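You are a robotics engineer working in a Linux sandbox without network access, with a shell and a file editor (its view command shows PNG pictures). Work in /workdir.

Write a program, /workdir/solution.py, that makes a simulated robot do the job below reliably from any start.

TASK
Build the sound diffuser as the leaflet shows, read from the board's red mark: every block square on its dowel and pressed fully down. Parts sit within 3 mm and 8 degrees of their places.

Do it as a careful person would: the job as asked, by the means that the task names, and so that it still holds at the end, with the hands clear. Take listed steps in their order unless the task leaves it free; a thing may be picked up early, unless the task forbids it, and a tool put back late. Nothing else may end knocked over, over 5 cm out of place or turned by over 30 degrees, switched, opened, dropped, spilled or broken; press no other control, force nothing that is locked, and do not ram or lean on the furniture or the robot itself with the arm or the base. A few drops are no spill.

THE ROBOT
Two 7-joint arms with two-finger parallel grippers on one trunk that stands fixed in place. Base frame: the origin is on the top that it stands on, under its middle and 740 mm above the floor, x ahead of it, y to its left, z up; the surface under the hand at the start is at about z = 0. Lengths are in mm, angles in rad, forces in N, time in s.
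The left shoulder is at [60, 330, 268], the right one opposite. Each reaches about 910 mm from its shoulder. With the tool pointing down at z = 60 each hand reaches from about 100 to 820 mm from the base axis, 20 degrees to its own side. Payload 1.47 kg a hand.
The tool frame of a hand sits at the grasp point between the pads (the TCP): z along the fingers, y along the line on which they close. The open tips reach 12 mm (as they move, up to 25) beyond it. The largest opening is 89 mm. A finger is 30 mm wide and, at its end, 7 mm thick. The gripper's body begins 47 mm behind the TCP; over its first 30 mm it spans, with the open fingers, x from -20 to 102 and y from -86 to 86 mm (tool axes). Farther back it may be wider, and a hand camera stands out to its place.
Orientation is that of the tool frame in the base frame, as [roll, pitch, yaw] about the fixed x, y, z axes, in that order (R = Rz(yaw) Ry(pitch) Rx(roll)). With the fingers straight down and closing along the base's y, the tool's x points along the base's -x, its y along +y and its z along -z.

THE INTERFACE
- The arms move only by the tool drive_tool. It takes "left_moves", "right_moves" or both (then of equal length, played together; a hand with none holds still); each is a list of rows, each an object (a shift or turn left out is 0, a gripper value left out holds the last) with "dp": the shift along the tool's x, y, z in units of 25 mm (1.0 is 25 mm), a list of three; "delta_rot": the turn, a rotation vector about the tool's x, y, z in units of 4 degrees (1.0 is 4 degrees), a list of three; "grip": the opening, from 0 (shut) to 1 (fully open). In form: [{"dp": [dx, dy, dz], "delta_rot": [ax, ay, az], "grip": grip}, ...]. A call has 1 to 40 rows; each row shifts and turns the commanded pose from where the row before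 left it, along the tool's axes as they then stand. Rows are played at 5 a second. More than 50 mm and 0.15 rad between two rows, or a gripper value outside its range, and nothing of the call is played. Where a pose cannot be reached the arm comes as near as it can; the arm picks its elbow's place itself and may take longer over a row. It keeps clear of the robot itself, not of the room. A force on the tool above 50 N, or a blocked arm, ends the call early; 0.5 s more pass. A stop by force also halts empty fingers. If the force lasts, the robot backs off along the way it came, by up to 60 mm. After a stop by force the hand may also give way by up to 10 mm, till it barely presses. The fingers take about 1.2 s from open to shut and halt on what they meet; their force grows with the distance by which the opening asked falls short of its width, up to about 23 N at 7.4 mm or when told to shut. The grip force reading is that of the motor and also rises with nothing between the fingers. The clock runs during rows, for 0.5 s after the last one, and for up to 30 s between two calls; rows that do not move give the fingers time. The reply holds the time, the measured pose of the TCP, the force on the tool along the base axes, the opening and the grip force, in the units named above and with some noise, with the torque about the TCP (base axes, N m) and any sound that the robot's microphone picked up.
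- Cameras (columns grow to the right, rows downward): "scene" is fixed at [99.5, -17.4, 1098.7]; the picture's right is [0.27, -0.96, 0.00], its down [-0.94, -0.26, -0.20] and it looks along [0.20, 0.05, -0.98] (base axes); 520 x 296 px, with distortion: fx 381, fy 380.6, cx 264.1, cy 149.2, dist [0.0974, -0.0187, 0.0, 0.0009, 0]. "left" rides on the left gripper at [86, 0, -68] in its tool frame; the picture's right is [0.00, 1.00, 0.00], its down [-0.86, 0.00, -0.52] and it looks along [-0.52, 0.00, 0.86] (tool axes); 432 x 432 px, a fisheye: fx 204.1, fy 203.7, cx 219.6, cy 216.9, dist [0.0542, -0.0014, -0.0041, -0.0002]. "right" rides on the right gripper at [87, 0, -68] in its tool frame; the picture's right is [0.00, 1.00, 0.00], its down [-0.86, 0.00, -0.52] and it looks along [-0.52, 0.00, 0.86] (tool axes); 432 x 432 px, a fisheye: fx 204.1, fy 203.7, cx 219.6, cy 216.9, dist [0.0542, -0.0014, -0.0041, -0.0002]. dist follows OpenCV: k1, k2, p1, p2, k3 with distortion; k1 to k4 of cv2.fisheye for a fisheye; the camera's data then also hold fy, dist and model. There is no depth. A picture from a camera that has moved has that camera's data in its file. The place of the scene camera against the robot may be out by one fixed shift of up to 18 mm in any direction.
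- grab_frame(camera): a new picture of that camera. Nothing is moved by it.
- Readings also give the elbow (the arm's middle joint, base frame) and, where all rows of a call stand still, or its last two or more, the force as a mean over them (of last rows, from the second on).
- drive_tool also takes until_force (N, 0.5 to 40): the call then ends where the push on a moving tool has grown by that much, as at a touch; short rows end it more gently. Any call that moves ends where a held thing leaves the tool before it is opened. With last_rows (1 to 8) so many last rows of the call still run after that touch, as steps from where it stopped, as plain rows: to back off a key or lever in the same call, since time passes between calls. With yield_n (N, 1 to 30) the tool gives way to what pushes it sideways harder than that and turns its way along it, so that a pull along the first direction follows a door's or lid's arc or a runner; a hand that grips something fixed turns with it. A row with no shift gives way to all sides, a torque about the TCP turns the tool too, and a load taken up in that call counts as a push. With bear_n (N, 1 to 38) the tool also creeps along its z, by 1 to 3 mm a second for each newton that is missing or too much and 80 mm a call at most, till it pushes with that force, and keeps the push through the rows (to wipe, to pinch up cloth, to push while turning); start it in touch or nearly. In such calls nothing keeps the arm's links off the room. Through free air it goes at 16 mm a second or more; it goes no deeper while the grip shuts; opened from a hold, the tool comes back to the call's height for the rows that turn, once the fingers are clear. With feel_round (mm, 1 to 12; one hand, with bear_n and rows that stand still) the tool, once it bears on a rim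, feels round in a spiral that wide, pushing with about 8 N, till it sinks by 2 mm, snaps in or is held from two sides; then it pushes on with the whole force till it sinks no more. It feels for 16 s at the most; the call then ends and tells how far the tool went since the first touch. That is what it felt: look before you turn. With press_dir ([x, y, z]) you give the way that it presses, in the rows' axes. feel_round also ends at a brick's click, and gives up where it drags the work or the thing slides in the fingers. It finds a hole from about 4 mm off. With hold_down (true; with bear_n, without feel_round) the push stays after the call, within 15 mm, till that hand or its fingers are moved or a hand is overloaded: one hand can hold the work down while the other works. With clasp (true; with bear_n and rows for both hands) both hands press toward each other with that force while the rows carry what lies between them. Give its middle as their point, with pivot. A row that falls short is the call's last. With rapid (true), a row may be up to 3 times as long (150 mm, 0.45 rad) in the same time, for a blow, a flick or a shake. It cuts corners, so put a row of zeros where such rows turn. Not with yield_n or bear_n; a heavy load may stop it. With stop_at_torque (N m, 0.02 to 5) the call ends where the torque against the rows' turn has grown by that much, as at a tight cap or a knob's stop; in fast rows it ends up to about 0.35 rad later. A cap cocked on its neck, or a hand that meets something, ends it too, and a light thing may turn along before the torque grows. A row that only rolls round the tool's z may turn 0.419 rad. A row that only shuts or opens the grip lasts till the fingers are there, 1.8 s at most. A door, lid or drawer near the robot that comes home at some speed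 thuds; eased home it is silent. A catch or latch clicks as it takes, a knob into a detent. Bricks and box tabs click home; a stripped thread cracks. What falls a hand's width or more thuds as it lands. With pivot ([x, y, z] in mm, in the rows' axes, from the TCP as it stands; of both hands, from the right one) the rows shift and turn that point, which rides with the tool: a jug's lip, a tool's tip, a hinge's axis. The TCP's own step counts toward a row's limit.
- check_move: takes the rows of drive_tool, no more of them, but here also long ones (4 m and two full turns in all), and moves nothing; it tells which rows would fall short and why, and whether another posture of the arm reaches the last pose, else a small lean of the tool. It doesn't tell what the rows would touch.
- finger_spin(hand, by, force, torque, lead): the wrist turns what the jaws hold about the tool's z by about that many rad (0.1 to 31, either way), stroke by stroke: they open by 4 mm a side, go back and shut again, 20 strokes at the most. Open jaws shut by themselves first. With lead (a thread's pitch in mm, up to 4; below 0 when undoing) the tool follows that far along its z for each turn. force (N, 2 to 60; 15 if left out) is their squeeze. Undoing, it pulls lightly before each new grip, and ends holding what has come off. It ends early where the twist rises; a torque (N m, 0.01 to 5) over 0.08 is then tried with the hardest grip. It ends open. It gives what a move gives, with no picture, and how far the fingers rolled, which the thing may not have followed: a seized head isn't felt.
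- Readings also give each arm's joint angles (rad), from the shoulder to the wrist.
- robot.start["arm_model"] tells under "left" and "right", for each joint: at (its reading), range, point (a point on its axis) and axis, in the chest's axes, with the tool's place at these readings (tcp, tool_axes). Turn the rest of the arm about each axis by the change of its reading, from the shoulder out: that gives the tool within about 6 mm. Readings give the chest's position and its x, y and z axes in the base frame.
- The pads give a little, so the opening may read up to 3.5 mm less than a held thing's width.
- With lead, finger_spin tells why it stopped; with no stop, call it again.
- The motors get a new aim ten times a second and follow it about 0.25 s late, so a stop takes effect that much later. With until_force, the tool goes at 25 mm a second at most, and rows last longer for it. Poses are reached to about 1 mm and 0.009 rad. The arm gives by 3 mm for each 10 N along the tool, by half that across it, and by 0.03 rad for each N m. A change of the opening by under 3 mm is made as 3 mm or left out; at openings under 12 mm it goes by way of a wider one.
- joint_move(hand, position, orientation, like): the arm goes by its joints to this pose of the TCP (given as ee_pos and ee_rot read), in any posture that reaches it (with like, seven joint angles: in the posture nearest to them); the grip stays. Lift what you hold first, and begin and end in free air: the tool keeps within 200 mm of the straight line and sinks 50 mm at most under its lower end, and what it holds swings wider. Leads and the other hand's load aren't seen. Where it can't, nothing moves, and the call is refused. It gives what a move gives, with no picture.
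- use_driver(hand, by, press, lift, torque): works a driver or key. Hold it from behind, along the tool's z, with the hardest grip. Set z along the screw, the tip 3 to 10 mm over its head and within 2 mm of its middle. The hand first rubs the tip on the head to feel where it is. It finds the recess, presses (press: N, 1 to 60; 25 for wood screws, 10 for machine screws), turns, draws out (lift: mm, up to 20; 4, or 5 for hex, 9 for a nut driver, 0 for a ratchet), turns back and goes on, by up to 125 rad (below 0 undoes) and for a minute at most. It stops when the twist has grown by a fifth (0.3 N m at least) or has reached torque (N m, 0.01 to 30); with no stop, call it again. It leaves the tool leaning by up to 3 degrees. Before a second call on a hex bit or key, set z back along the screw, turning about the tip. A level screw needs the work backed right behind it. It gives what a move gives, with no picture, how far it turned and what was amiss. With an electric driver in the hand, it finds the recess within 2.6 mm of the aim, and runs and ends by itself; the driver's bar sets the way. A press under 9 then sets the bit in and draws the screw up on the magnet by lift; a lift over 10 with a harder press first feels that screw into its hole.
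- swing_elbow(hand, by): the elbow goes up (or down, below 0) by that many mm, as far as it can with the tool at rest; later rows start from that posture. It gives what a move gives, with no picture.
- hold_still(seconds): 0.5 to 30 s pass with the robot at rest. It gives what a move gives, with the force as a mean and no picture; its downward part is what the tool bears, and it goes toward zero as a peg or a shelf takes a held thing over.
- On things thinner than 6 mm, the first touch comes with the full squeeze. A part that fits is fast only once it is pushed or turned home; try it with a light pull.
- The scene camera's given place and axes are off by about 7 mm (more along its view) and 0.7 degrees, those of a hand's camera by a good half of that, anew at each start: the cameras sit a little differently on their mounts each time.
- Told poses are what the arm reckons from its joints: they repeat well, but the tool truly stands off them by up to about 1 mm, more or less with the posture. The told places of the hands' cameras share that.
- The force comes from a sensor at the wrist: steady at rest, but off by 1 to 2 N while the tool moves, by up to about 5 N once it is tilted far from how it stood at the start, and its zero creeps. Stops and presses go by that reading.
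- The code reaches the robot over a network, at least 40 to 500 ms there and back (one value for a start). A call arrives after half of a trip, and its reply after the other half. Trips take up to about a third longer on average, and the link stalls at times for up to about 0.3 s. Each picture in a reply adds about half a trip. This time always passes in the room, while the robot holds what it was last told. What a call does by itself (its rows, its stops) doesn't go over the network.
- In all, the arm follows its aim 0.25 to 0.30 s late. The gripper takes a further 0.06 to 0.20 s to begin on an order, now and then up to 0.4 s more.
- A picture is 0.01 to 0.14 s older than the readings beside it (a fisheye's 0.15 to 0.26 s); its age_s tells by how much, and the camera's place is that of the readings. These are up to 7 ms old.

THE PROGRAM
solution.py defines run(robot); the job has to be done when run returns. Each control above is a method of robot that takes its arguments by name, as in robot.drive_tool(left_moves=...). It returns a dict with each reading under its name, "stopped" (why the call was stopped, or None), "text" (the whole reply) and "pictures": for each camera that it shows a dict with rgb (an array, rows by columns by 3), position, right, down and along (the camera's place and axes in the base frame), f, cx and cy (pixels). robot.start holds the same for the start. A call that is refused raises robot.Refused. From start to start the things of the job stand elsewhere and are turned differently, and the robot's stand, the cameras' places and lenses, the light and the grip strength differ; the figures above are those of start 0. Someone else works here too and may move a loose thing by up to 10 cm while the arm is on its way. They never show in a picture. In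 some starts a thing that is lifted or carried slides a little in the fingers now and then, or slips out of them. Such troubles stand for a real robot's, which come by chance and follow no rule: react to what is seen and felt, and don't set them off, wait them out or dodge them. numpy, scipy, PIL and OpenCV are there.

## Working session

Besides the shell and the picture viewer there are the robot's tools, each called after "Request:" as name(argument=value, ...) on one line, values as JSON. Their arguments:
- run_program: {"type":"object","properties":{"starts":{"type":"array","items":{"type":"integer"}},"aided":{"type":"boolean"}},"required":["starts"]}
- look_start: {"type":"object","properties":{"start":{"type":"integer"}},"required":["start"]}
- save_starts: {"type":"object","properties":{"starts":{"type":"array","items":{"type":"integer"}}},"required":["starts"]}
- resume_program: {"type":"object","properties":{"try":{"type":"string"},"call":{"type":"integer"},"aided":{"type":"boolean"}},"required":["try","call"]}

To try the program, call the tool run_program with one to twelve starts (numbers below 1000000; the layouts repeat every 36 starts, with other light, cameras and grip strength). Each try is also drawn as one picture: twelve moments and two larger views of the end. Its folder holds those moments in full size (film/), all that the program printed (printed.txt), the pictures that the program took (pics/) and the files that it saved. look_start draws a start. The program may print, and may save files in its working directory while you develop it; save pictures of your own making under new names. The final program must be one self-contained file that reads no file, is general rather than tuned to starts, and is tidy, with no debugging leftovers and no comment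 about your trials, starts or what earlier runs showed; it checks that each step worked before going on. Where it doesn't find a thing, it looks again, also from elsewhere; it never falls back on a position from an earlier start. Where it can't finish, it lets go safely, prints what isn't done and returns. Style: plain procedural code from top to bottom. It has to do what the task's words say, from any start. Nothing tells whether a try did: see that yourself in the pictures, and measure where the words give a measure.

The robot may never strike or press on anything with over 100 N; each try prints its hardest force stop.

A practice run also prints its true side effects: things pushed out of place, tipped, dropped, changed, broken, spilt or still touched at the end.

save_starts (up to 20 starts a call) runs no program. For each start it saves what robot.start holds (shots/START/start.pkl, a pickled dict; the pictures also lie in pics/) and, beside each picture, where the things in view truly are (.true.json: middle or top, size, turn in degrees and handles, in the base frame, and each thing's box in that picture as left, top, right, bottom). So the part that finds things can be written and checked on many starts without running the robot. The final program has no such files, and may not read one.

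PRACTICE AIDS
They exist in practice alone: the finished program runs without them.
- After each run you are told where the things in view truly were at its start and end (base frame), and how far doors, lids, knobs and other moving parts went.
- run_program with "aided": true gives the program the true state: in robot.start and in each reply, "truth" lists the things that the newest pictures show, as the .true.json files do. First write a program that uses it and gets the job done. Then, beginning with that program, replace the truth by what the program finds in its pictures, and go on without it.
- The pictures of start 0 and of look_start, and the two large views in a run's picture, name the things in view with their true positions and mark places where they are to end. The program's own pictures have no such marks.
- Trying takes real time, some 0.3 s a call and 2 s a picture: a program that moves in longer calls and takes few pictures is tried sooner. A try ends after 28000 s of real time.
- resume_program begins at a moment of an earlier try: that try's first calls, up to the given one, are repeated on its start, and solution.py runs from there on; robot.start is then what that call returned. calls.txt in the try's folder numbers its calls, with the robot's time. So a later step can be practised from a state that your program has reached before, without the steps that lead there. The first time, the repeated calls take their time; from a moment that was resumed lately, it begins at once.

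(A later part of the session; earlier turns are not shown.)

```bash
cd /workdir; cat > dev/mont.py <<'E'
import cv2,numpy as np,sys
def m(starts,cam,out,cols=3,s=1.0):
    ims=[cv2.resize(cv2.imread(f'shots/{i}/pics/000_{cam}.png')[::-1,::-1],None,fx=s,fy=s,interpolation=cv2.INTER_CUBIC) for i in starts]
    for i,im in zip(starts,ims): cv2.putText(im,str(i),(5,20),0,0.7,(0,255,255),2)
    while len(ims)%cols: ims.append(ims[0]*0)
    cv2.imwrite(out,np.vstack([np.hstack(ims[i:i+cols]) for i in range(0,len(ims),cols)]))
m(range(0,12),'right','v/s0.png',4,1.1)
m(range(12,24),'right','v/s1.png',4,1.1)
m(range(24,36),'right','v/s2.png',4,1.1)
E
python3 dev/mont.py; python3 - <<'E'
import pickle,numpy as np
for s in range(36):
    d=pickle.load(open(f'/workdir/shots/{s}/start.pkl','rb'))
    print(s,[(c,p['rgb'].shape,p['f'],p['cx'],p['cy'],p.get('model'),list(p.get('dist'))[:2]) for c,p in d['pictures'].items()],d['pictures']['scene']['position'])
E
```

```text
0 [('scene', (296, 520, 3), 381.0, 264.1, 149.2, 'radial', [np.float64(0.0974), np.float64(-0.0187)]), ('right', (432, 432, 3), 204.1, 219.6, 216.9, 'fisheye', [np.float64(0.0542), np.float64(-0.0014)]), ('left', (432, 432, 3), 204.1, 219.6, 216.9, 'fisheye', [np.float64(0.0542), np.float64(-0.0014)])] [  99.5  -17.4 1098.7]
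1 [('scene', (296, 520, 3), 390.7, 264.1, 149.2, 'radial', [np.float64(0.0974), np.float64(-0.0187)]), ('right', (432, 432, 3), 204.1, 219.6, 216.9, 'fisheye', [np.float64(0.0542), np.float64(-0.0014)]), ('left', (432, 432, 3), 204.1, 219.6, 216.9, 'fisheye', [np.float64(0.0542), np.float64(-0.0014)])] [-115.5 -583.7  856.1]
2 [('scene', (296, 520, 3), 275.0, 264.1, 149.2, 'radial', [np.float64(0.0974), np.float64(-0.0187)]), ('right', (432, 432, 3), 204.1, 219.6, 216.9, 'fisheye', [np.float64(0.0542), np.float64(-0.0014)]), ('left', (432, 432, 3), 204.1, 219.6, 216.9, 'fisheye', [np.float64(0.0542), np.float64(-0.0014)])] [  89.8  -24.8 1096.6]
3 [('scene', (296, 520, 3), 317.9, 264.1, 149.2, 'radial', [np.float64(0.0974), np.float64(-0.0187)]), ('right', (432, 432, 3), 204.1, 219.6, 216.9, 'fisheye', [np.float64(0.0542), np.float64(-0.0014)]), ('left', (432, 432, 3), 204.1, 219.6, 216.9, 'fisheye', [np.float64(0.0542), np.float64(-0.0014)])] [ 54.5 126.  986.3]
4 [('scene', (296, 520, 3), 390.7, 264.1, 149.2, 'radial', [np.float64(0.0974), np.float64(-0.0187)]), ('right', (432, 432, 3), 204.1, 219.6, 216.9, 'fisheye', [np.float64(0.0542), np.float64(-0.0014)]), ('left', (432, 432, 3), 204.1, 219.6, 216.9, 'fisheye', [np.float64(0.0542), np.float64(-0.0014)])] [  71.4   -6.6 1061.4]
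5 [('scene', (296, 520, 3), 309.0, 264.1, 149.2, 'radial', [np.float64(0.0974), np.float64(-0.0187)]), ('right', (432, 432, 3), 204.1, 219.6, 216.9, 'fisheye', [np.float64(0.0542), np.float64(-0.0014)]), ('left', (432, 432, 3), 204.1, 219.6, 216.9, 'fisheye', [np.float64(0.0542), np.float64(-0.0014)])] [ 37.2 242.  855.8]
6 [('scene', (296, 520, 3), 390.7, 264.1, 149.2, 'radial', [np.float64(0.0974), np.float64(-0.0187)]), ('right', (432, 432, 3), 204.1, 219.6, 216.9, 'fisheye', [np.float64(0.0542), np.float64(-0.0014)]), ('left', (432, 432, 3), 204.1, 219.6, 216.9, 'fisheye', [np.float64(0.0542), np.float64(-0.0014)])] [-632.1  679.5 1126.2]
7 [('scene', (296, 520, 3), 351.5, 264.1, 149.2, 'radial', [np.float64(0.0974), np.float64(-0.0187)]), ('right', (432, 432, 3), 204.1, 219.6, 216.9, 'fisheye', [np.float64(0.0542), np.float64(-0.0014)]), ('left', (432, 432, 3), 204.1, 219.6, 216.9, 'fisheye', [np.float64(0.0542), np.float64(-0.0014)])] [-222.1  267.8  843.4]
8 [('scene', (296, 520, 3), 381.6, 264.1, 149.2, 'radial', [np.float64(0.0974), np.float64(-0.0187)]), ('right', (432, 432, 3), 204.1, 219.6, 216.9, 'fisheye', [np.float64(0.0542), np.float64(-0.0014)]), ('left', (432, 432, 3), 204.1, 219.6, 216.9, 'fisheye', [np.float64(0.0542), np.float64(-0.0014)])] [-311.3 -804.9  796.2]
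9 [('scene', (296, 520, 3), 327.1, 264.1, 149.2, 'radial', [np.float64(0.0974), np.float64(-0.0187)]), ('right', (432, 432, 3), 204.1, 219.6, 216.9, 'fisheye', [np.float64(0.0542), np.float64(-0.0014)]), ('left', (432, 432, 3), 204.1, 219.6, 216.9, 'fisheye', [np.float64(0.0542), np.float64(-0.0014)])] [-123.    22.7 1054.6]
10 [('scene', (296, 520, 3), 236.4, 264.1, 149.2, 'radial', [np.float64(0.0974), np.float64(-0.0187)]), ('right', (432, 432, 3), 204.1, 219.6, 216.9, 'fisheye', [np.float64(0.0542), np.float64(-0.0014)]), ('left', (432, 432, 3), 204.1, 219.6, 216.9, 'fisheye', [np.float64(0.0542), np.float64(-0.0014)])] [  91.4   54.2 1096.6]
11 [('scene', (296, 520, 3), 270.3, 264.1, 149.2, 'radial', [np.float64(0.0974), np.float64(-0.0187)]), ('right', (432, 432, 3), 204.1, 219.6, 216.9, 'fisheye', [np.float64(0.0542), np.float64(-0.0014)]), ('left', (432, 432, 3), 204.1, 219.6, 216.9, 'fisheye', [np.float64(0.0542), np.float64(-0.0014)])] [-141.   501.6  967.2]
12 [('scene', (296, 520, 3), 207.0, 264.1, 149.2, 'radial', [np.float64(0.0974), np.float64(-0.0187)]), ('right', (432, 432, 3), 204.1, 219.6, 216.9, 'fisheye', [np.float64(0.0542), np.float64(-0.0014)]), ('left', (432, 432, 3), 204.1, 219.6, 216.9, 'fisheye', [np.float64(0.0542), np.float64(-0.0014)])] [-86.9   1.8 763.3]
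13 [('scene', (296, 520, 3), 297.1, 264.1, 149.2, 'radial', [np.float64(0.0974), np.float64(-0.0187)]), ('right', (432, 432, 3), 204.1, 219.6, 216.9, 'fisheye', [np.float64(0.0542), np.float64(-0.0014)]), ('left', (432, 432, 3), 204.1, 219.6, 216.9, 'fisheye', [np.float64(0.0542), np.float64(-0.0014)])] [ -75.6  -50.9 1021. ]
14 [('scene', (296, 520, 3), 369.6, 264.1, 149.2, 'radial', [np.float64(0.0974), np.float64(-0.0187)]), ('right', (432, 432, 3), 204.1, 219.6, 216.9, 'fisheye', [np.float64(0.0542), np.float64(-0.0014)]), ('left', (432, 432, 3), 204.1, 219.6, 216.9, 'fisheye', [np.float64(0.0542), np.float64(-0.0014)])] [ 37.6 724.7 729.3]
15 [('scene', (296, 520, 3), 390.7, 264.1, 149.2, 'radial', [np.float64(0.0974), np.float64(-0.0187)]), ('right', (432, 432, 3), 204.1, 219.6, 216.9, 'fisheye', [np.float64(0.0542), np.float64(-0.0014)]), ('left', (432, 432, 3), 204.1, 219.6, 216.9, 'fisheye', [np.float64(0.0542), np.float64(-0.0014)])] [ 114.2  108.8 1072.5]
16 [('scene', (296, 520, 3), 332.8, 264.1, 149.2, 'radial', [np.float64(0.0974), np.float64(-0.0187)]), ('right', (432, 432, 3), 204.1, 219.6, 216.9, 'fisheye', [np.float64(0.0542), np.float64(-0.0014)]), ('left', (432, 432, 3), 204.1, 219.6, 216.9, 'fisheye', [np.float64(0.0542), np.float64(-0.0014)])] [  67.8 -212.1 1069.2]
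17 [('scene', (296, 520, 3), 385.6, 264.1, 149.2, 'radial', [np.float64(0.0974), np.float64(-0.0187)]), ('right', (432, 432, 3), 204.1, 219.6, 216.9, 'fisheye', [np.float64(0.0542), np.float64(-0.0014)]), ('left', (432, 432, 3), 204.1, 219.6, 216.9, 'fisheye', [np.float64(0.0542), np.float64(-0.0014)])] [ 92.4 811.3 366.3]
18 [('scene', (296, 520, 3), 334.8, 264.1, 149.2, 'radial', [np.float64(0.0974), np.float64(-0.0187)]), ('right', (432, 432, 3), 204.1, 219.6, 216.9, 'fisheye', [np.float64(0.0542), np.float64(-0.0014)]), ('left', (432, 432, 3), 204.1, 219.6, 216.9, 'fisheye', [np.float64(0.0542), np.float64(-0.0014)])] [ 101.1  144.  1053.8]
19 [('scene', (296, 520, 3), 384.3, 264.1, 149.2, 'radial', [np.float64(0.0974), np.float64(-0.0187)]), ('right', (432, 432, 3), 204.1, 219.6, 216.9, 'fisheye', [np.float64(0.0542), np.float64(-0.0014)]), ('left', (432, 432, 3), 204.1, 219.6, 216.9, 'fisheye', [np.float64(0.0542), np.float64(-0.0014)])] [ -5.2 795.4 673. ]
20 [('scene', (296, 520, 3), 292.8, 264.1, 149.2, 'radial', [np.float64(0.0974), np.float64(-0.0187)]), ('right', (432, 432, 3), 204.1, 219.6, 216.9, 'fisheye', [np.float64(0.0542), np.float64(-0.0014)]), ('left', (432, 432, 3), 204.1, 219.6, 216.9, 'fisheye', [np.float64(0.0542), np.float64(-0.0014)])] [-29.7 236.7 853.8]
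21 [('scene', (296, 520, 3), 226.0, 264.1, 149.2, 'radial', [np.float64(0.0974), np.float64(-0.0187)]), ('right', (432, 432, 3), 204.1, 219.6, 216.9, 'fisheye', [np.float64(0.0542), np.float64(-0.0014)]), ('left', (432, 432, 3), 204.1, 219.6, 216.9, 'fisheye', [np.float64(0.0542), np.float64(-0.0014)])] [ -15.7   18.7 1113. ]
22 [('scene', (296, 520, 3), 258.8, 264.1, 149.2, 'radial', [np.float64(0.0974), np.float64(-0.0187)]), ('right', (432, 432, 3), 204.1, 219.6, 216.9, 'fisheye', [np.float64(0.0542), np.float64(-0.0014)]), ('left', (432, 432, 3), 204.1, 219.6, 216.9, 'fisheye', [np.float64(0.0542), np.float64(-0.0014)])] [  29.4  148.5 1055.7]
23 [('scene', (296, 520, 3), 390.7, 264.1, 149.2, 'radial', [np.float64(0.0974), np.float64(-0.0187)]), ('right', (432, 432, 3), 204.1, 219.6, 216.9, 'fisheye', [np.float64(0.0542), np.float64(-0.0014)]), ('left', (432, 432, 3), 204.1, 219.6, 216.9, 'fisheye', [np.float64(0.0542), np.float64(-0.0014)])] [104.3 921.4 367.6]
24 [('scene', (296, 520, 3), 238.0, 264.1, 149.2, 'radial', [np.float64(0.0974), np.float64(-0.0187)]), ('right', (432, 432, 3), 204.1, 219.6, 216.9, 'fisheye', [np.float64(0.0542), np.float64(-0.0014)]), ('left', (432, 432, 3), 204.1, 219.6, 216.9, 'fisheye', [np.float64(0.0542), np.float64(-0.0014)])] [ -16.3  186.4 1117.1]
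25 [('scene', (296, 520, 3), 323.8, 264.1, 149.2, 'radial', [np.float64(0.0974), np.float64(-0.0187)]), ('right', (432, 432, 3), 204.1, 219.6, 216.9, 'fisheye', [np.float64(0.0542), np.float64(-0.0014)]), ('left', (432, 432, 3), 204.1, 219.6, 216.9, 'fisheye', [np.float64(0.0542), np.float64(-0.0014)])] [-22.3 300.4 860.1]
26 [('scene', (296, 520, 3), 279.4, 264.1, 149.2, 'radial', [np.float64(0.0974), np.float64(-0.0187)]), ('right', (432, 432, 3), 204.1, 219.6, 216.9, 'fisheye', [np.float64(0.0542), np.float64(-0.0014)]), ('left', (432, 432, 3), 204.1, 219.6, 216.9, 'fisheye', [np.float64(0.0542), np.float64(-0.0014)])] [   8.8 -262.6  976.1]
27 [('scene', (296, 520, 3), 301.5, 264.1, 149.2, 'radial', [np.float64(0.0974), np.float64(-0.0187)]), ('right', (432, 432, 3), 204.1, 219.6, 216.9, 'fisheye', [np.float64(0.0542), np.float64(-0.0014)]), ('left', (432, 432, 3), 204.1, 219.6, 216.9, 'fisheye', [np.float64(0.0542), np.float64(-0.0014)])] [  86.1  152.2 1018.4]
28 [('scene', (296, 520, 3), 296.0, 264.1, 149.2, 'radial', [np.float64(0.0974), np.float64(-0.0187)]), ('right', (432, 432, 3), 204.1, 219.6, 216.9, 'fisheye', [np.float64(0.0542), np.float64(-0.0014)]), ('left', (432, 432, 3), 204.1, 219.6, 216.9, 'fisheye', [np.float64(0.0542), np.float64(-0.0014)])] [ -46.4  314.  1022.2]
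29 [('scene', (296, 520, 3), 214.2, 264.1, 149.2, 'radial', [np.float64(0.0974), np.float64(-0.0187)]), ('right', (432, 432, 3), 204.1, 219.6, 216.9, 'fisheye', [np.float64(0.0542), np.float64(-0.0014)]), ('left', (432, 432, 3), 204.1, 219.6, 216.9, 'fisheye', [np.float64(0.0542), np.float64(-0.0014)])] [-86.9 -17.8 765. ]
30 [('scene', (296, 520, 3), 241.6, 264.1, 149.2, 'radial', [np.float64(0.0974), np.float64(-0.0187)]), ('right', (432, 432, 3), 204.1, 219.6, 216.9, 'fisheye', [np.float64(0.0542), np.float64(-0.0014)]), ('left', (432, 432, 3), 204.1, 219.6, 216.9, 'fisheye', [np.float64(0.0542), np.float64(-0.0014)])] [  76.9 -389.6 1111.8]
31 [('scene', (296, 520, 3), 200.4, 264.1, 149.2, 'radial', [np.float64(0.0974), np.float64(-0.0187)]), ('right', (432, 432, 3), 204.1, 219.6, 216.9, 'fisheye', [np.float64(0.0542), np.float64(-0.0014)]), ('left', (432, 432, 3), 204.1, 219.6, 216.9, 'fisheye', [np.float64(0.0542), np.float64(-0.0014)])] [-85.2 -14.7 765.8]
32 [('scene', (296, 520, 3), 356.0, 264.1, 149.2, 'radial', [np.float64(0.0974), np.float64(-0.0187)]), ('right', (432, 432, 3), 204.1, 219.6, 216.9, 'fisheye', [np.float64(0.0542), np.float64(-0.0014)]), ('left', (432, 432, 3), 204.1, 219.6, 216.9, 'fisheye', [np.float64(0.0542), np.float64(-0.0014)])] [ 70.3 707.8 783.2]
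33 [('scene', (296, 520, 3), 350.3, 264.1, 149.2, 'radial', [np.float64(0.0974), np.float64(-0.0187)]), ('right', (432, 432, 3), 204.1, 219.6, 216.9, 'fisheye', [np.float64(0.0542), np.float64(-0.0014)]), ('left', (432, 432, 3), 204.1, 219.6, 216.9, 'fisheye', [np.float64(0.0542), np.float64(-0.0014)])] [107.  894.5 405.8]
34 [('scene', (296, 520, 3), 386.5, 264.1, 149.2, 'radial', [np.float64(0.0974), np.float64(-0.0187)]), ('right', (432, 432, 3), 204.1, 219.6, 216.9, 'fisheye', [np.float64(0.0542), np.float64(-0.0014)]), ('left', (432, 432, 3), 204.1, 219.6, 216.9, 'fisheye', [np.float64(0.0542), np.float64(-0.0014)])] [ 106.5  183.2 1020.3]
35 [('scene', (296, 520, 3), 318.2, 264.1, 149.2, 'radial', [np.float64(0.0974), np.float64(-0.0187)]), ('right', (432, 432, 3), 204.1, 219.6, 216.9, 'fisheye', [np.float64(0.0542), np.float64(-0.0014)]), ('left', (432, 432, 3), 204.1, 219.6, 216.9, 'fisheye', [np.float64(0.0542), np.float64(-0.0014)])] [  89.8 -115.9 1068. ]
```

View /workdir/v/s0.png

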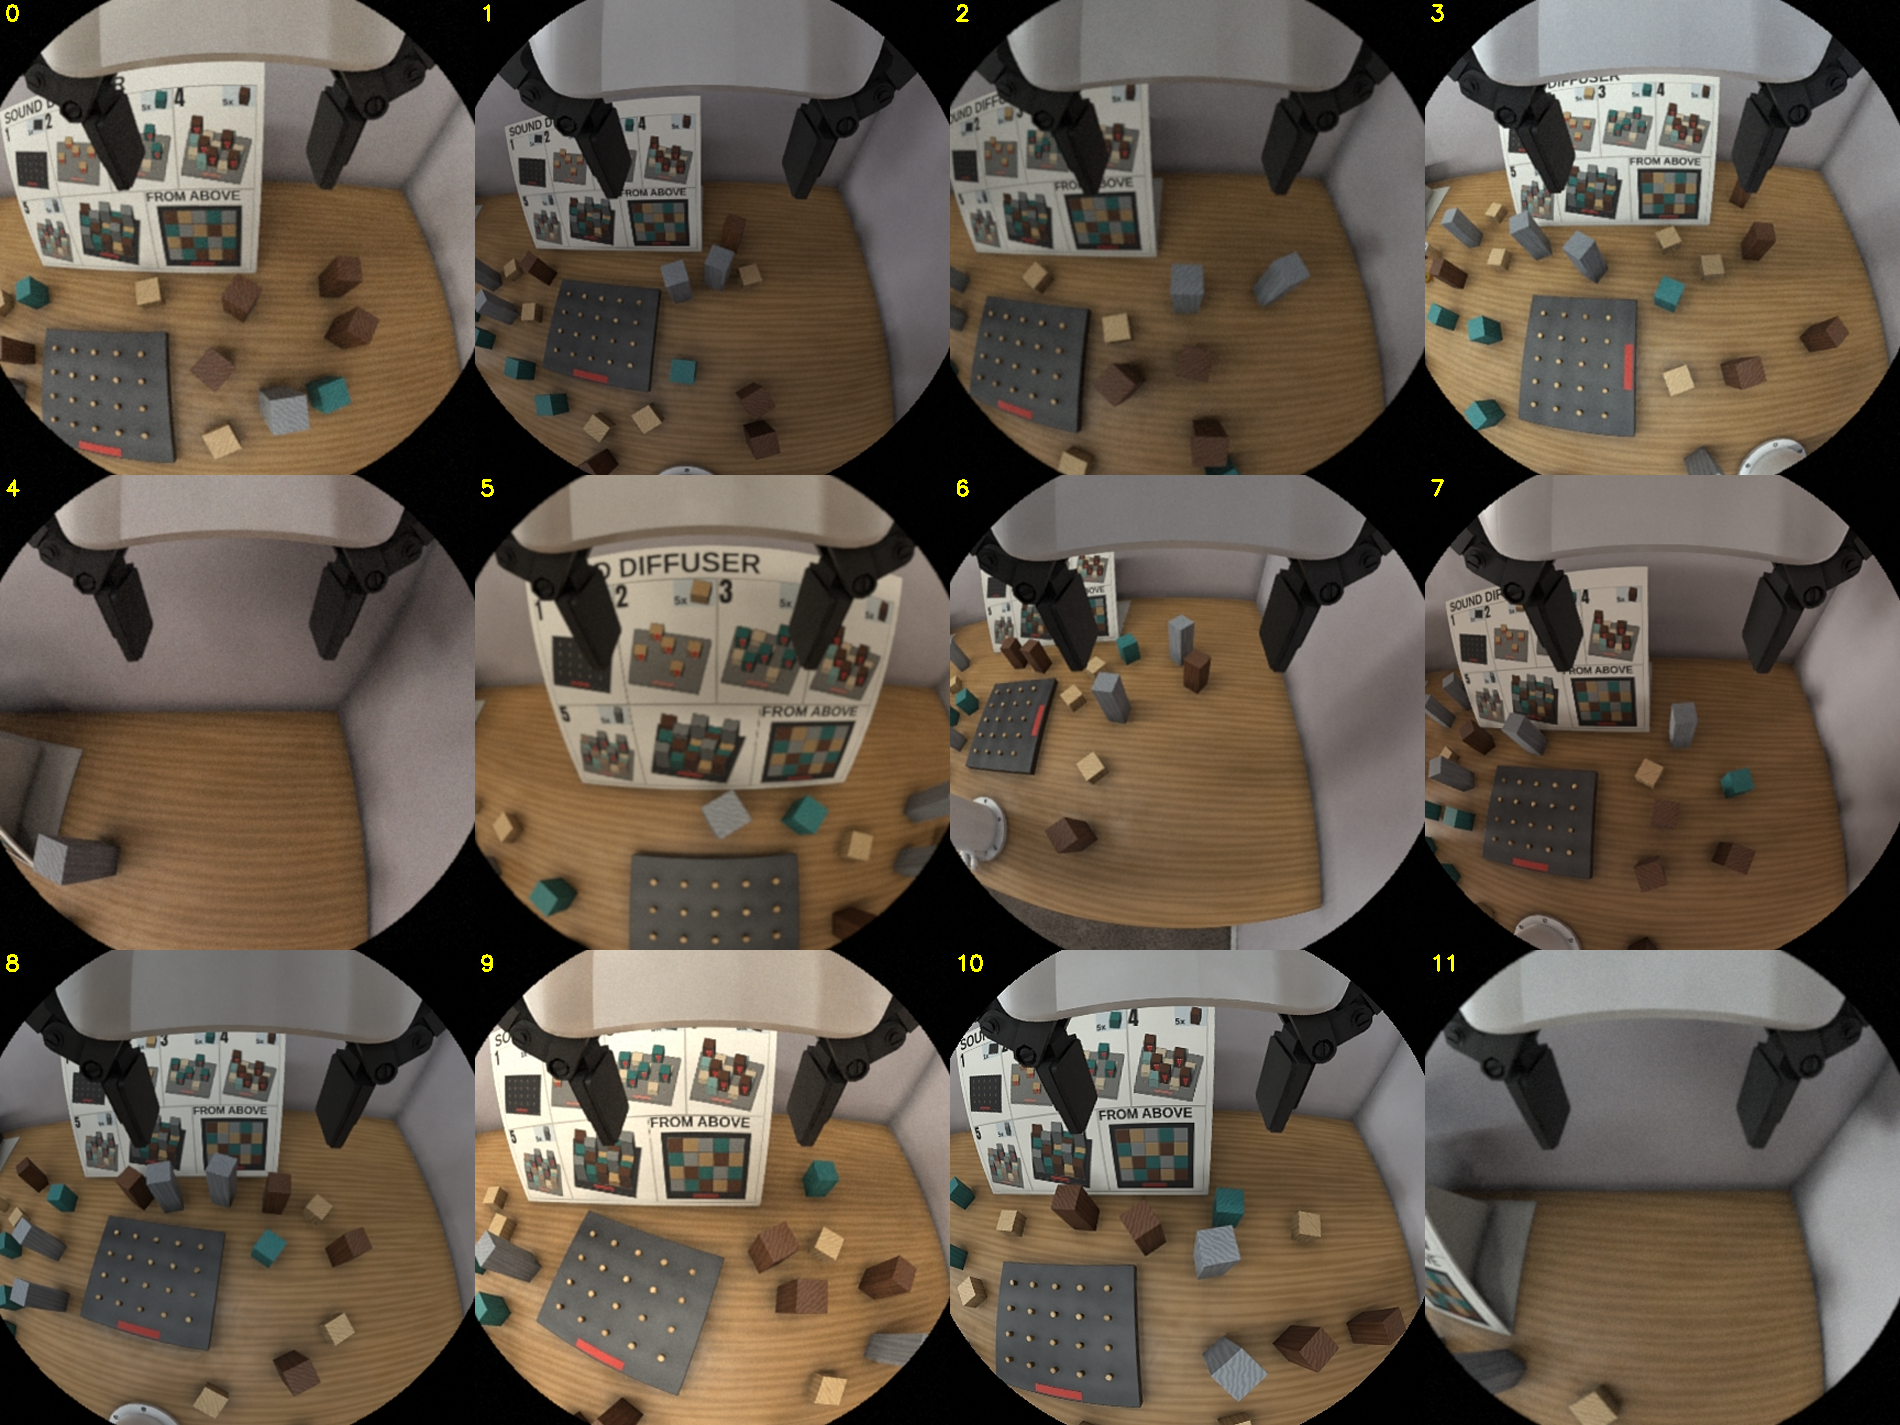

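```bash
cd /workdir; cat > solution.py <<'E'
import numpy as np, time, pickle
from scipy.spatial.transform import Rotation as Rot

def pose(r,h):
    return np.array(r[h+'_ee_pos'],float), Rot.from_euler('xyz',r[h+'_ee_rot']).as_matrix()
def down(yaw,tilt=0):
    return Rot.from_euler('z',yaw,degrees=True).as_matrix()@np.diag([-1.,1,-1])@Rot.from_euler('y',tilt,degrees=True).as_matrix()
def rows(p0,R0,p1,R1,step=40,astep=0.12):
    rv=Rot.from_matrix(R0.T@R1).as_rotvec()
    n=int(max(1,np.ceil(np.linalg.norm(p1-p0)/step),np.ceil(np.linalg.norm(rv)/astep)))
    out=[]
    for i in range(n):
        R=R0@Rot.from_rotvec(rv*i/n).as_matrix()
        out.append({'dp':(R.T@(p1-p0)/n/25).tolist(),'delta_rot':(rv/n/np.radians(4)).tolist()})
    return out
def run(robot):
    S={'r':robot.start}; log=[]
    print(robot.start.keys()); print(robot.start.get('truth'))
    print([a for a in dir(robot) if not a.startswith('_')])
    def go(h,p,R,step=40,**kw):
        p0,R0=pose(S['r'],h); p=np.array(p,float)
        rs=rows(p0,R0,p,R,step)
        t=time.time()
        r=robot.drive_tool(**{h+'_moves':rs},**kw); S['r']=r
        p1,R1=pose(r,h)
        print('go',h,p,len(rs),'err',(p1-p).round(2),np.degrees(Rot.from_matrix(R1@R.T).as_rotvec()).round(2),'clock',r['clock'],'real',round(time.time()-t,2),r['stopped'],list(r['pictures']),r[h+'_joint angles'],r[h+'_contact_force'])
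        return r
    def grab(c):
        t=time.time(); r=robot.grab_frame(camera=c); log.append((c,r,S['r']))
        print('grab',c,round(time.time()-t,2),r.keys(),r['text'])
    r=go('right',[400,-200,300],down(0)); print(r['text'])
    grab('right')
    go('right',[400,-200,300],down(0))
    go('right',[400,-400,300],down(0))
    go('left',[400,400,300],down(0))
    grab('scene')
    p0,R0=pose(S['r'],'right')
    r=robot.check_move(right_moves=rows(p0,R0,np.array([100,-250,30.]),down(90),100,0.5)); print(r)
    r=robot.check_move(right_moves=rows(p0,R0,np.array([300,-250,30.]),down(90),100,0.5)); print(r)
    for yaw,tilt,p in [(0,0,[400,82,200]),(0,0,[360,82,120]),(-60,0,[350,50,130]),(-120,0,[310,50,130]),(-170,0,[300,82,150]),(-90,-20,[331,0,150]),(0,0,[331,82,80]),(50,0,[350,110,130])]:
        go('left',p,down(yaw,tilt))
        grab('left')
        r=robot.hold_still(seconds=0.5); print(r['left_ee_pos'],r['left_ee_rot'],r['clock']); S['r']=r
        grab('left')
    for g in [0.7,0.5,0.4,0.0]:
        r=robot.drive_tool(left_moves=[{'grip':g}]); print(r['left_opening'],r['left_finger_force'],r['left_ee_pos'],r['clock']); S['r']=r
        grab('left')
    grab('scene')
    pickle.dump(log,open('log.pkl','wb'))
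E
```

```text
(no output)
```

Request:
run_program(starts=[0], aided=true)

```text
start 0: the program ran to its end; ended at 42 s after 49 calls; force stops 0; side effects: none; picture: runs/004_start0/film.png
truly, at the start (base frame, mm): dowel board middle [331.0, 82.0, 16.0], turned -84.0 degrees; beige block middle [439.0, 353.0, 15.0], turned 44.0 degrees; beige block middle [494.0, 15.0, 15.0], turned 16.0 degrees; beige block middle [169.0, 303.0, 15.0], turned -36.0 degrees; beige block middle [288.0, -99.0, 15.0], turned -153.0 degrees; beige block middle [167.0, -156.0, 15.0], turned 56.0 degrees; teal block middle [89.0, 97.0, 28.0], turned 2.0 degrees; teal block middle [345.0, -238.0, 28.0], turned -167.0 degrees; teal block middle [299.0, 453.0, 28.0], turned 77.0 degrees; teal block middle [316.0, 380.0, 28.0], turned 79.0 degrees; teal block middle [469.0, 250.0, 28.0], turned -61.0 degrees; brown block middle [508.0, -273.0, 40.0], turned -7.0 degrees; brown block middle [389.0, -91.0, 40.0], turned 141.0 degrees; brown block middle [358.0, 254.0, 40.0], turned 16.0 degrees; brown block middle [429.0, -276.0, 40.0], turned 54.0 degrees; brown block middle [480.0, -124.0, 40.0], turned -123.0 degrees
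truly, at the end (base frame, mm): dowel board middle [331.0, 82.0, 16.0], turned -84.0 degrees; beige block middle [439.0, 353.0, 15.0], turned 44.0 degrees; beige block middle [494.0, 15.0, 15.0], turned 16.0 degrees; beige block middle [169.0, 303.0, 15.0], turned -36.0 degrees; beige block middle [288.0, -99.0, 15.0], turned -153.0 degrees; beige block middle [167.0, -156.0, 15.0], turned 56.0 degrees; teal block middle [89.0, 97.0, 28.0], turned 2.0 degrees; teal block middle [345.0, -238.0, 28.0], turned -167.0 degrees; teal block middle [299.0, 454.0, 28.0], turned 79.0 degrees; teal block middle [317.0, 413.0, 28.0], turned 86.0 degrees; teal block middle [469.0, 250.0, 28.0], turned -61.0 degrees; brown block middle [508.0, -273.0, 40.0], turned -7.0 degrees; brown block middle [389.0, -91.0, 40.0], turned 141.0 degrees; brown block middle [358.0, 254.0, 40.0], turned 16.0 degrees; brown block middle [429.0, -276.0, 40.0], turned 54.0 degrees; brown block middle [480.0, -124.0, 40.0], turned -123.0 degrees
 clock 20.9 real 1.55 stopped in row 8 (left hand): the arm was blocked (forearm on something outside); the commanded pose is now the measured one [] [2.691, -2.0, -1.07, 2.358, -1.545, 2.199, -3.074] [0.0, 0.0, 0.1]
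grab left 1.2 dict_keys(['stopped', 'text', 'taken', 'truth', 'pictures']) taken
[321.9, 48.4, 131.7] [-3.135, 0.018, 1.403] 22.1
grab left 1.04 dict_keys(['stopped', 'text', 'taken', 'truth', 'pictures']) taken
go left [300.  82. 150.] 11 err [ 21.8 -33.6 -18.3] [-0.5   1.06 70.38] clock 23.1 real 0.58 None [] [2.691, -1.998, -1.07, 2.358, -1.543, 2.199, -3.072] [-0.1, 0.1, 0.1]
grab left 0.99 dict_keys(['stopped', 'text', 'taken', 'truth', 'pictures']) taken
[321.8, 48.4, 131.7] [-3.135, 0.018, 1.403] 24.4
grab left 1.21 dict_keys(['stopped', 'text', 'taken', 'truth', 'pictures']) taken
go left [331.   0. 150.] 4 err [ 0.3 -0.4 -0.1] [ 0.29  0.09 -0.02] clock 26.0 real 1.12 None [] [2.524, -1.969, -1.166, 2.433, -1.6, 1.791, -2.995] [-0.1, 0.3, 0.0]
grab left 1.12 dict_keys(['stopped', 'text', 'taken', 'truth', 'pictures']) taken
[331.3, -0.3, 149.8] [-3.14, 0.347, 1.572] 27.3
grab left 0.94 dict_keys(['stopped', 'text', 'taken', 'truth', 'pictures']) taken
go left [331.  82.  80.] 14 err [-0.8  0.2  0.1] [-0.09 -0.    0.09] clock 30.9 real 2.12 None [] [2.34, -1.562, -1.391, 2.477, -1.424, 1.672, -1.456] [0.0, -0.1, 0.1]
grab left 1.52 dict_keys(['stopped', 'text', 'taken', 'truth', 'pictures']) taken
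[330.4, 82.0, 80.3] [-3.138, 0.002, 3.141] 32.2
grab left 1.28 dict_keys(['stopped', 'text', 'taken', 'truth', 'pictures']) taken
go left [350. 110. 130.] 8 err [ 0.8 -0.1 -0.6] [0.06 0.07 0.11] clock 34.6 real 2.4 None [] [2.255, -1.482, -1.262, 2.436, -1.276, 1.702, -0.682] [-0.1, 0.1, 0.0]
grab left 2.06 dict_keys(['stopped', 'text', 'taken', 'truth', 'pictures']) taken
[350.6, 109.8, 129.1] [3.14, 0.0, -2.271] 35.9
grab left 1.4 dict_keys(['stopped', 'text', 'taken', 'truth', 'pictures']) taken
62.1 0.1 [350.6, 109.8, 129.1] 37.3
grab left 1.38 dict_keys(['stopped', 'text', 'taken', 'truth', 'pictures']) taken
44.7 0.1 [350.3, 109.8, 129.4] 38.7
grab left 1.57 dict_keys(['stopped', 'text', 'taken', 'truth', 'pictures']) taken
36.0 0.0 [350.3, 109.8, 129.3] 40.1
grab left 1.31 dict_keys(['stopped', 'text', 'taken', 'truth', 'pictures']) taken
0.0 18.9 [350.3, 109.8, 129.3] 41.7
grab left 1.76 dict_keys(['stopped', 'text', 'taken', 'truth', 'pictures']) taken
grab scene 0.84 dict_keys(['stopped', 'text', 'taken', 'truth', 'pictures']) taken
```

```bash
cd /workdir; ls runs runs/*
```

```text
runs:
003_start0
004_start0

runs/003_start0:
pics

runs/004_start0:
calls.txt
film
film.png
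log.pkl
pics
printed.txt
solution.py
```

```bash
cd /workdir; cut -c1-900 runs/004_start0/printed.txt | head -60; head -20 runs/004_start0/calls.txt | cut -c1-200; ls runs/004_start0/film runs/004_start0/pics
```

```text
dict_keys(['stopped', 'text', 'clock', 'left_ee_pos', 'left_ee_rot', 'left_contact_force', 'left_wrist_torque', 'left_opening', 'left_finger_force', 'left_joint angles', 'left_elbow', 'right_ee_pos', 'right_ee_rot', 'right_contact_force', 'right_wrist_torque', 'right_opening', 'right_finger_force', 'right_joint angles', 'right_elbow', 'chest position', 'chest axes', 'truth', 'pictures', 'arm_model'])
[{'name': 'dowel board', 'centre': [331.0, 82.0, 16.0], 'size': [220.0, 190.0, 32.0], 'yaw': -84.0, 'tilt': 0, 'foot_top_z': [0.0, 32.0]}, {'name': 'beige block', 'centre': [439.0, 353.0, 15.0], 'size': [37.0, 37.0, 30.0], 'yaw': 44.0, 'tilt': 0, 'foot_top_z': [0.0, 30.0]}, {'name': 'beige block', 'centre': [494.0, 15.0, 15.0], 'size': [37.0, 37.0, 30.0], 'yaw': 16.0, 'tilt': 0, 'foot_top_z': [0.0, 30.0]}, {'name': 'beige block', 'centre': [169.0, 303.0, 15.0], 'size': [37.0, 37.0, 30.0], 'yaw': -36.0, 'tilt': 0, 'foot_top_z': [0.0, 30.0]}, {'name': 'beige block', 'centre': [288.0, -99.0, 15.0], 'size': [37.0, 37.0, 30.0], 'yaw': -153.0, 'tilt': 0, 'foot_top_z': [0.0, 30.0]}, {'name': 'beige block', 'centre': [167.0, -156.0, 15.0], 'size': [37.0, 37.0, 30.0], 'yaw': 56.0, 'tilt': 0, 'foot_top_z': [0.0, 30.0]}, {'name': 'teal block', 'centre': [89.0, 97.0, 28.0], 'size': [37.0, 37.0, 55.0
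['Refused', 'start']
go right [ 400. -200.  300.] 4 err [-0.5 -0.6 -0.3] [0.09 0.   0.09] clock 1.4 real 1.26 None [] [0.358, -0.394, 0.003, 2.224, 0.003, 1.311, -2.782] [-0.4, -0.1, -0.1]
clock: 1.4
left_ee_pos: [345.0, 185.4, 346.2]
left_ee_rot: [-3.142, 0.0, -3.14]
left_contact_force: [-0.1, -0.1, 0.0]
left_wrist_torque: [0.02, -0.01, 0.0]
left_opening: 88.7
left_finger_force: 0.0
left_joint angles: [1.058, -0.604, -0.415, 2.189, -0.232, 1.517, -2.417]
left_elbow: [16.0, 450.9, 537.0]
right_ee_pos: [399.5, -200.6, 299.7]
right_ee_rot: [3.14, 0.0, -3.14]
right_contact_force: [-0.4, -0.1, -0.1]
right_wrist_torque: [0.01, -0.06, 0.0]
right_opening: 88.7
right_finger_force: 0.1
right_joint angles: [0.358, -0.394, 0.003, 2.224, 0.003, 1.311, -2.782]
right_elbow: [0.0, -351.9, 559.0]
right joints allow a turn about the tool's z of: [6.283, -0.349]
chest position: [0.1, -0.0, 267.9]
chest axes: [[1.0, 0.0, 0.0], [0.0, 1.0, 0.0], [0.0, 0.0, 1.0]]
grab right 1.48 dict_keys(['stopped', 'text', 'taken', 'truth', 'pictures']) taken
go right [ 400. -200.  300.] 1 err [0.9 0.  0.7] [-0.03  0.11  0.09] clock 2.4 real 0.64 None [] [0.358, -0.386, 0.005, 2.211, 0.002, 1.318, -2.782] [-0.1, -0.1, 0.3]
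go right [ 400. -400.  300.] 6 err [-1.6 -0.3 -0.5] [-0.09  0.   -0.32] clock 4.4 real 1.28 None [] [0.51, -0.557, -0.559, 2.26, -0.291, 1.374, -3.058] [-0.4, 0.4, -0.2]
go left [400. 400. 300.] 6 err [-0.2  0.4  0.4] [-0.09 -0.    0.09] clock 6.2 real 1.32 None [] [0.902, -0.738, -0.806, 2.232, -0.508, 1.485, -2.845] [0.1, 0.0, 0.0]
grab scene 1.17 dict_keys(['stopped', 'text', 'taken', 'truth', 'pictures']) taken
{'stopped': None, 'text': 'right hand would fall short: row 4, 5 (row 4: joint 2, 4, 7 at its end (1 is at the shoulder); short by 48.0 mm and 0.175 rad; no clear posture reaches the last pose from here)', 'right hand would fall short': 'row 4, 5 (row 4: joint 2, 4, 7 at its end (1 is at the shoulder); short by 48.0 mm and 0.175 rad; no clear posture reaches the last pose from here)', 'truth': [{'name': 'dowel board', 'centre': [331.0, 82.0, 16.0], 'size': [220.0, 190.0, 32.0], 'yaw': -84.0, 'tilt': 0, 'foot_top_z': [0.0, 32.0]}, {'name': 'beige block', 'centre': [439.0, 353.0, 15.0], 'size': [37.0, 37.0, 30.0], 'yaw': 44.0, 'tilt': 0, 'foot_top_z': [0.0, 30.0]}, {'name': 'beige block', 'centre': [494.0, 15.0, 15.0], 'size': [37.0, 37.0, 30.0], 'yaw': 16.0, 'tilt': 0, 'foot_top_z': [0.0, 30.0]}, {'name': 'beige block', 'centre': [169.0, 303.0, 15.0], 'size': [37.0, 37.0, 30.0], 'yaw': -3
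{'stopped': None, 'text': 'right hand would fall short: row 3, 4 (row 3: joint 2, 7 at its end (1 is at the shoulder); short by 9.0 mm and 0.052 rad; another posture of the arm reaches the last pose)', 'right hand would fall short': 'row 3, 4 (row 3: joint 2, 7 at its end (1 is at the shoulder); short by 9.0 mm and 0.052 rad; another posture of the arm reaches the last pose)', 'truth': [{'name': 'dowel board', 'centre': [331.0, 82.0, 16.0], 'size': [220.0, 190.0, 32.0], 'yaw': -84.0, 'tilt': 0, 'foot_top_z': [0.0, 32.0]}, {'name': 'beige block', 'centre': [439.0, 353.0, 15.0], 'size': [37.0, 37.0, 30.0], 'yaw': 44.0, 'tilt': 0, 'foot_top_z': [0.0, 30.0]}, {'name': 'beige block', 'centre': [494.0, 15.0, 15.0], 'size': [37.0, 37.0, 30.0], 'yaw': 16.0, 'tilt': 0, 'foot_top_z': [0.0, 30.0]}, {'name': 'beige block', 'centre': [169.0, 303.0, 15.0], 'size': [37.0, 37.0, 30.0], 'yaw': -36.0, 'ti
go left [400.  82. 200.] 9 err [-0.6  0.4 -1.1] [0.02 0.   0.02] clock 9.8 real 2.54 None [] [1.255, -0.159, -0.602, 2.269, -0.105, 1.007, -2.428] [-0.2, 0.1, 0.1]
grab left 1.14 dict_keys(['stopped', 'text', 'taken', 'truth', 'pictures']) taken
[399.4, 82.5, 198.8] [3.141, -0.002, 3.141] 11.1
grab left 1.05 dict_keys(['stopped', 'text', 'taken', 'truth', 'pictures']) taken
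go left [360.  82. 120.] 3 err [ 0.5 -0.9  0.5] [ 0.03  0.11 -0.03] clock 13.2 real 1.28 None [] [1.258, -0.113, -0.567, 2.485, -0.089, 0.756, -2.382] [0.1, 0.1, 0.2]
grab left 1.31 dict_keys(['stopped', 'text', 'taken', 'truth', 'pictures']) taken
[360.6, 81.2, 120.5] [3.141, -0.002, 3.141] 14.5
grab left 1.17 dict_keys(['stopped', 'text', 'taken', 'truth', 'pictures']) taken
go left [350.  50. 130.] 9 err [-0.3  0.3  0.1] [ 0.   -0.24 -0.31] clock 17.1 real 1.51 None [] [2.149, -0.365, -1.354, 2.414, -0.48, 0.866, -3.06] [0.1, 0.1, 0.1]
grab left 1.2 dict_keys(['stopped', 'text', 'taken', 'truth', 'pictures']) taken
[349.9, 50.2, 130.5] [3.136, 0.002, 2.092] 18.4
grab left 1.32 dict_keys(['stopped', 'text', 'taken', 'truth', 'pictures']) taken
go left [310.  50. 130.] 9 err [11.9 -1.9  1.5] [-0.88  0.78 20.38] clock 20.9 real 1.55 stopped in row 8 (left hand): the arm was blocked (forearm on something outside); the commanded pose is now the measured one [] [2.691, -2.0, -1.07, 2.358, -1.545, 2.199, -3.074] [0.0, 0.0, 0.1]
grab left 1.2 dict_keys(['stopped', 'text', 'taken', 'truth', 'pictures']) taken
[321.9, 48.4, 131.7] [-3.135, 0.018, 1.403] 22.1
grab left 1.04 dict_keys(['stopped', 'text', 'taken', 'truth', 'pictures']) taken
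go left [300.  82. 150.] 11 err [ 21.8 -33.6 -18.3] [-0.5   1.06 70.38] clock 23.1 real 0.58 None [] [2.691, -1.998, -1.07, 2.358, -1.543, 2.199, -3.072] [-0.1, 0.1, 0.1]
grab left 0.99 dict_keys(['stopped', 'text', 'taken', 'truth', 'pictures']) taken
[321.8, 48.4, 131.7] [-3.135, 0.018, 1.403] 24.4
grab left 1.21 dict_keys(['stopped', 'text', 'taken', 'truth', 'pictures']) taken
go left [331.   0. 150.] 4 err [ 0.3 -0.4 -0.1] [ 0.29  0.09 -0.02] clock 26.0 real 1.12 None [] [2.524, -1.969, -1.166, 2.433, -1.6, 1.791, -2.995] [-0.1, 0.3, 0.0]
grab left 1.12 dict_keys(['stopped', 'text', 'taken', 'truth', 'pictures']) taken
[331.3, -0.3, 149.8] [-3.14, 0.347, 1.572] 27.3
grab left 0.94 dict_keys(['stopped', 'text', 'taken', 'truth', 'pictures']) taken
go left [331.  82.  80.] 14 err [-0.8  0.2  0.1] [-0.09 -0.    0.09] clock 30.9 real 2.12 None [] [2.34, -1.562, -1.391, 2.477, -1.424, 1.672, -1.456] [0.0, -0.1, 0.1]
grab left 1.52 dict_keys(['stopped', 'text', 'taken', 'truth', 'pictures']) taken
[330.4, 82.0, 80.3] [-3.138, 0.002, 3.141] 32.2
grab left 1.28 dict_keys(['stopped', 'text', 'taken', 'truth', 'pictures']) taken
go left [350. 110. 130.] 8 err [ 0.8 -0.1 -0.6] [0.06 0.07 0.11] clock 34.6 real 2.4 None [] [2.255, -1.482, -1.262, 2.436, -1.276, 1.702, -0.682] [-0.1, 0.1, 0.0]
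1 1.4 s drive_tool
2 1.5 s grab_frame
3 2.4 s drive_tool
4 4.4 s drive_tool
5 6.2 s drive_tool
6 6.3 s grab_frame
7 6.5 s check_move
8 6.6 s check_move
9 9.8 s drive_tool
10 9.9 s grab_frame
11 11.1 s hold_still
12 11.2 s grab_frame
13 13.2 s drive_tool
14 13.3 s grab_frame
15 14.5 s hold_still
16 14.6 s grab_frame
17 17.1 s drive_tool
18 17.2 s grab_frame
19 18.4 s hold_still
20 18.6 s grab_frame
runs/004_start0/film:
00_0s.png
01_6s.png
02_6s.png
03_13s.png
04_18s.png
05_24s.png
06_24s.png
07_31s.png
08_36s.png
09_42s.png
10_42s.png
11_42s.png

runs/004_start0/pics:
000_left.json
000_left.png
000_right.json
000_right.png
000_scene.json
000_scene.png
002_right.json
002_right.png
007_scene.json
007_scene.png
011_left.json
011_left.png
013_left.json
013_left.png
016_left.json
016_left.png
018_left.json
018_left.png
020_left.json
020_left.png
023_left.json
023_left.png
025_left.json
025_left.png
027_left.json
027_left.png
029_left.json
029_left.png
032_left.json
032_left.png
034_left.json
034_left.png
036_left.json
036_left.png
039_left.json
039_left.png
041_left.json
041_left.png
043_left.json
043_left.png
045_left.json
045_left.png
048_left.json
048_left.png
050_left.json
050_left.png
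052_left.json
052_left.png
055_left.json
055_left.png
056_scene.json
056_scene.png
```

View /workdir/runs/004_start0/film.png

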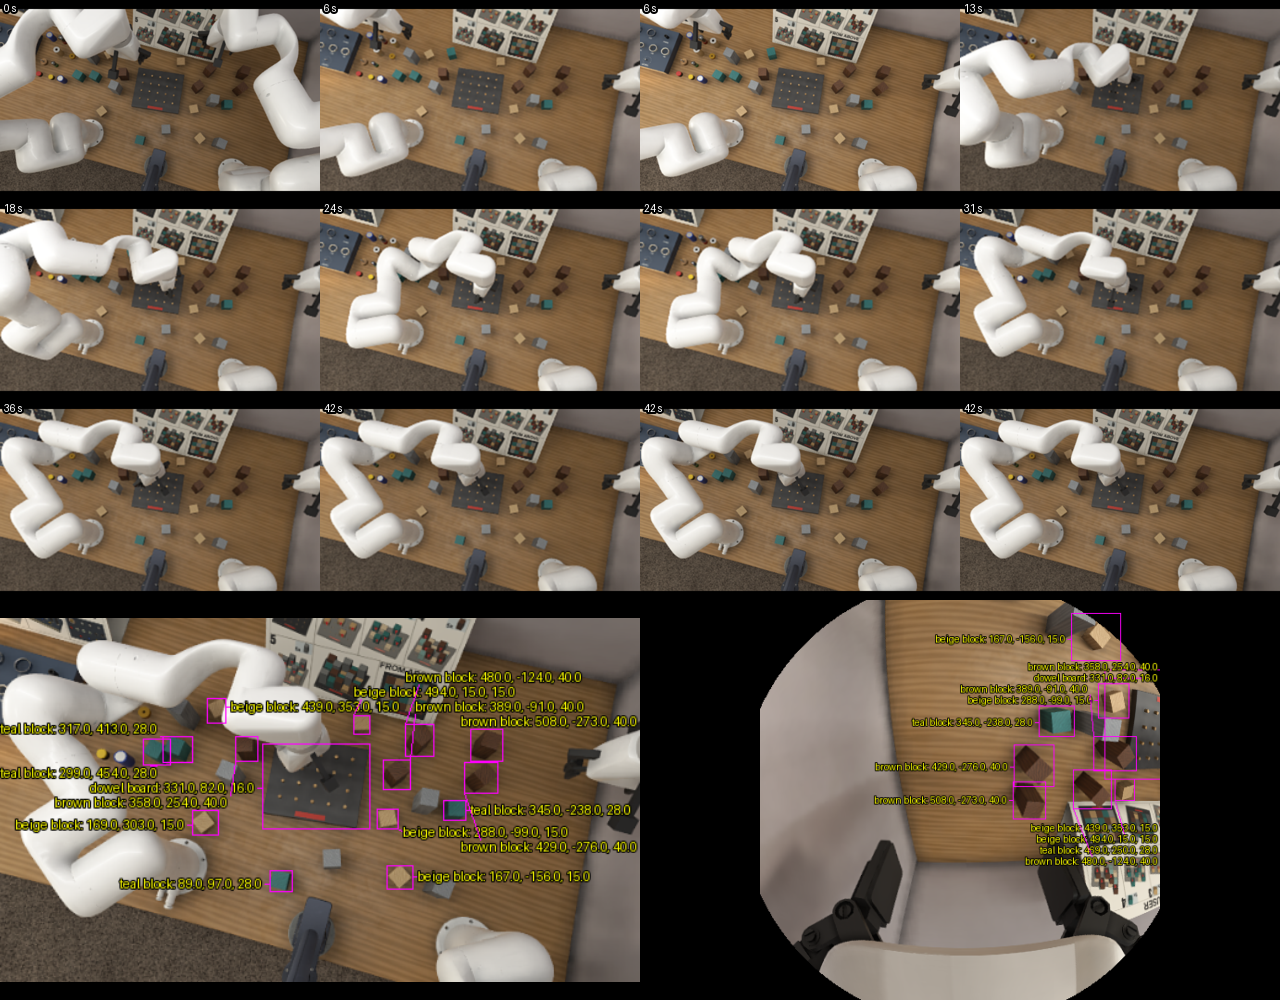

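```bash
cd /workdir; cat > dev/m.py <<'E'
import cv2,numpy as np,sys,os
# usage: m.py out cols scale files...
out,cols,s=sys.argv[1],int(sys.argv[2]),float(sys.argv[3])
ims=[]
for f in sys.argv[4:]:
    im=cv2.resize(cv2.imread(f),None,fx=s,fy=s,interpolation=cv2.INTER_CUBIC if s>1 else cv2.INTER_AREA)
    cv2.putText(im,os.path.basename(f)[:-4],(3,14),0,0.5,(0,255,255),1); ims.append(im)
H=max(i.shape[0] for i in ims);W=max(i.shape[1] for i in ims)
ims=[cv2.copyMakeBorder(i,0,H-i.shape[0],0,W-i.shape[1],0) for i in ims]
while len(ims)%cols: ims.append(ims[0]*0)
cv2.imwrite(out,np.vstack([np.hstack(ims[i:i+cols]) for i in range(0,len(ims),cols)]))
E
cd runs/004_start0/pics; python3 /workdir/dev/m.py /workdir/v/a.png 2 1.8 018_left.png 041_left.png 052_left.png 055_left.png
```

```text
(no output)
```

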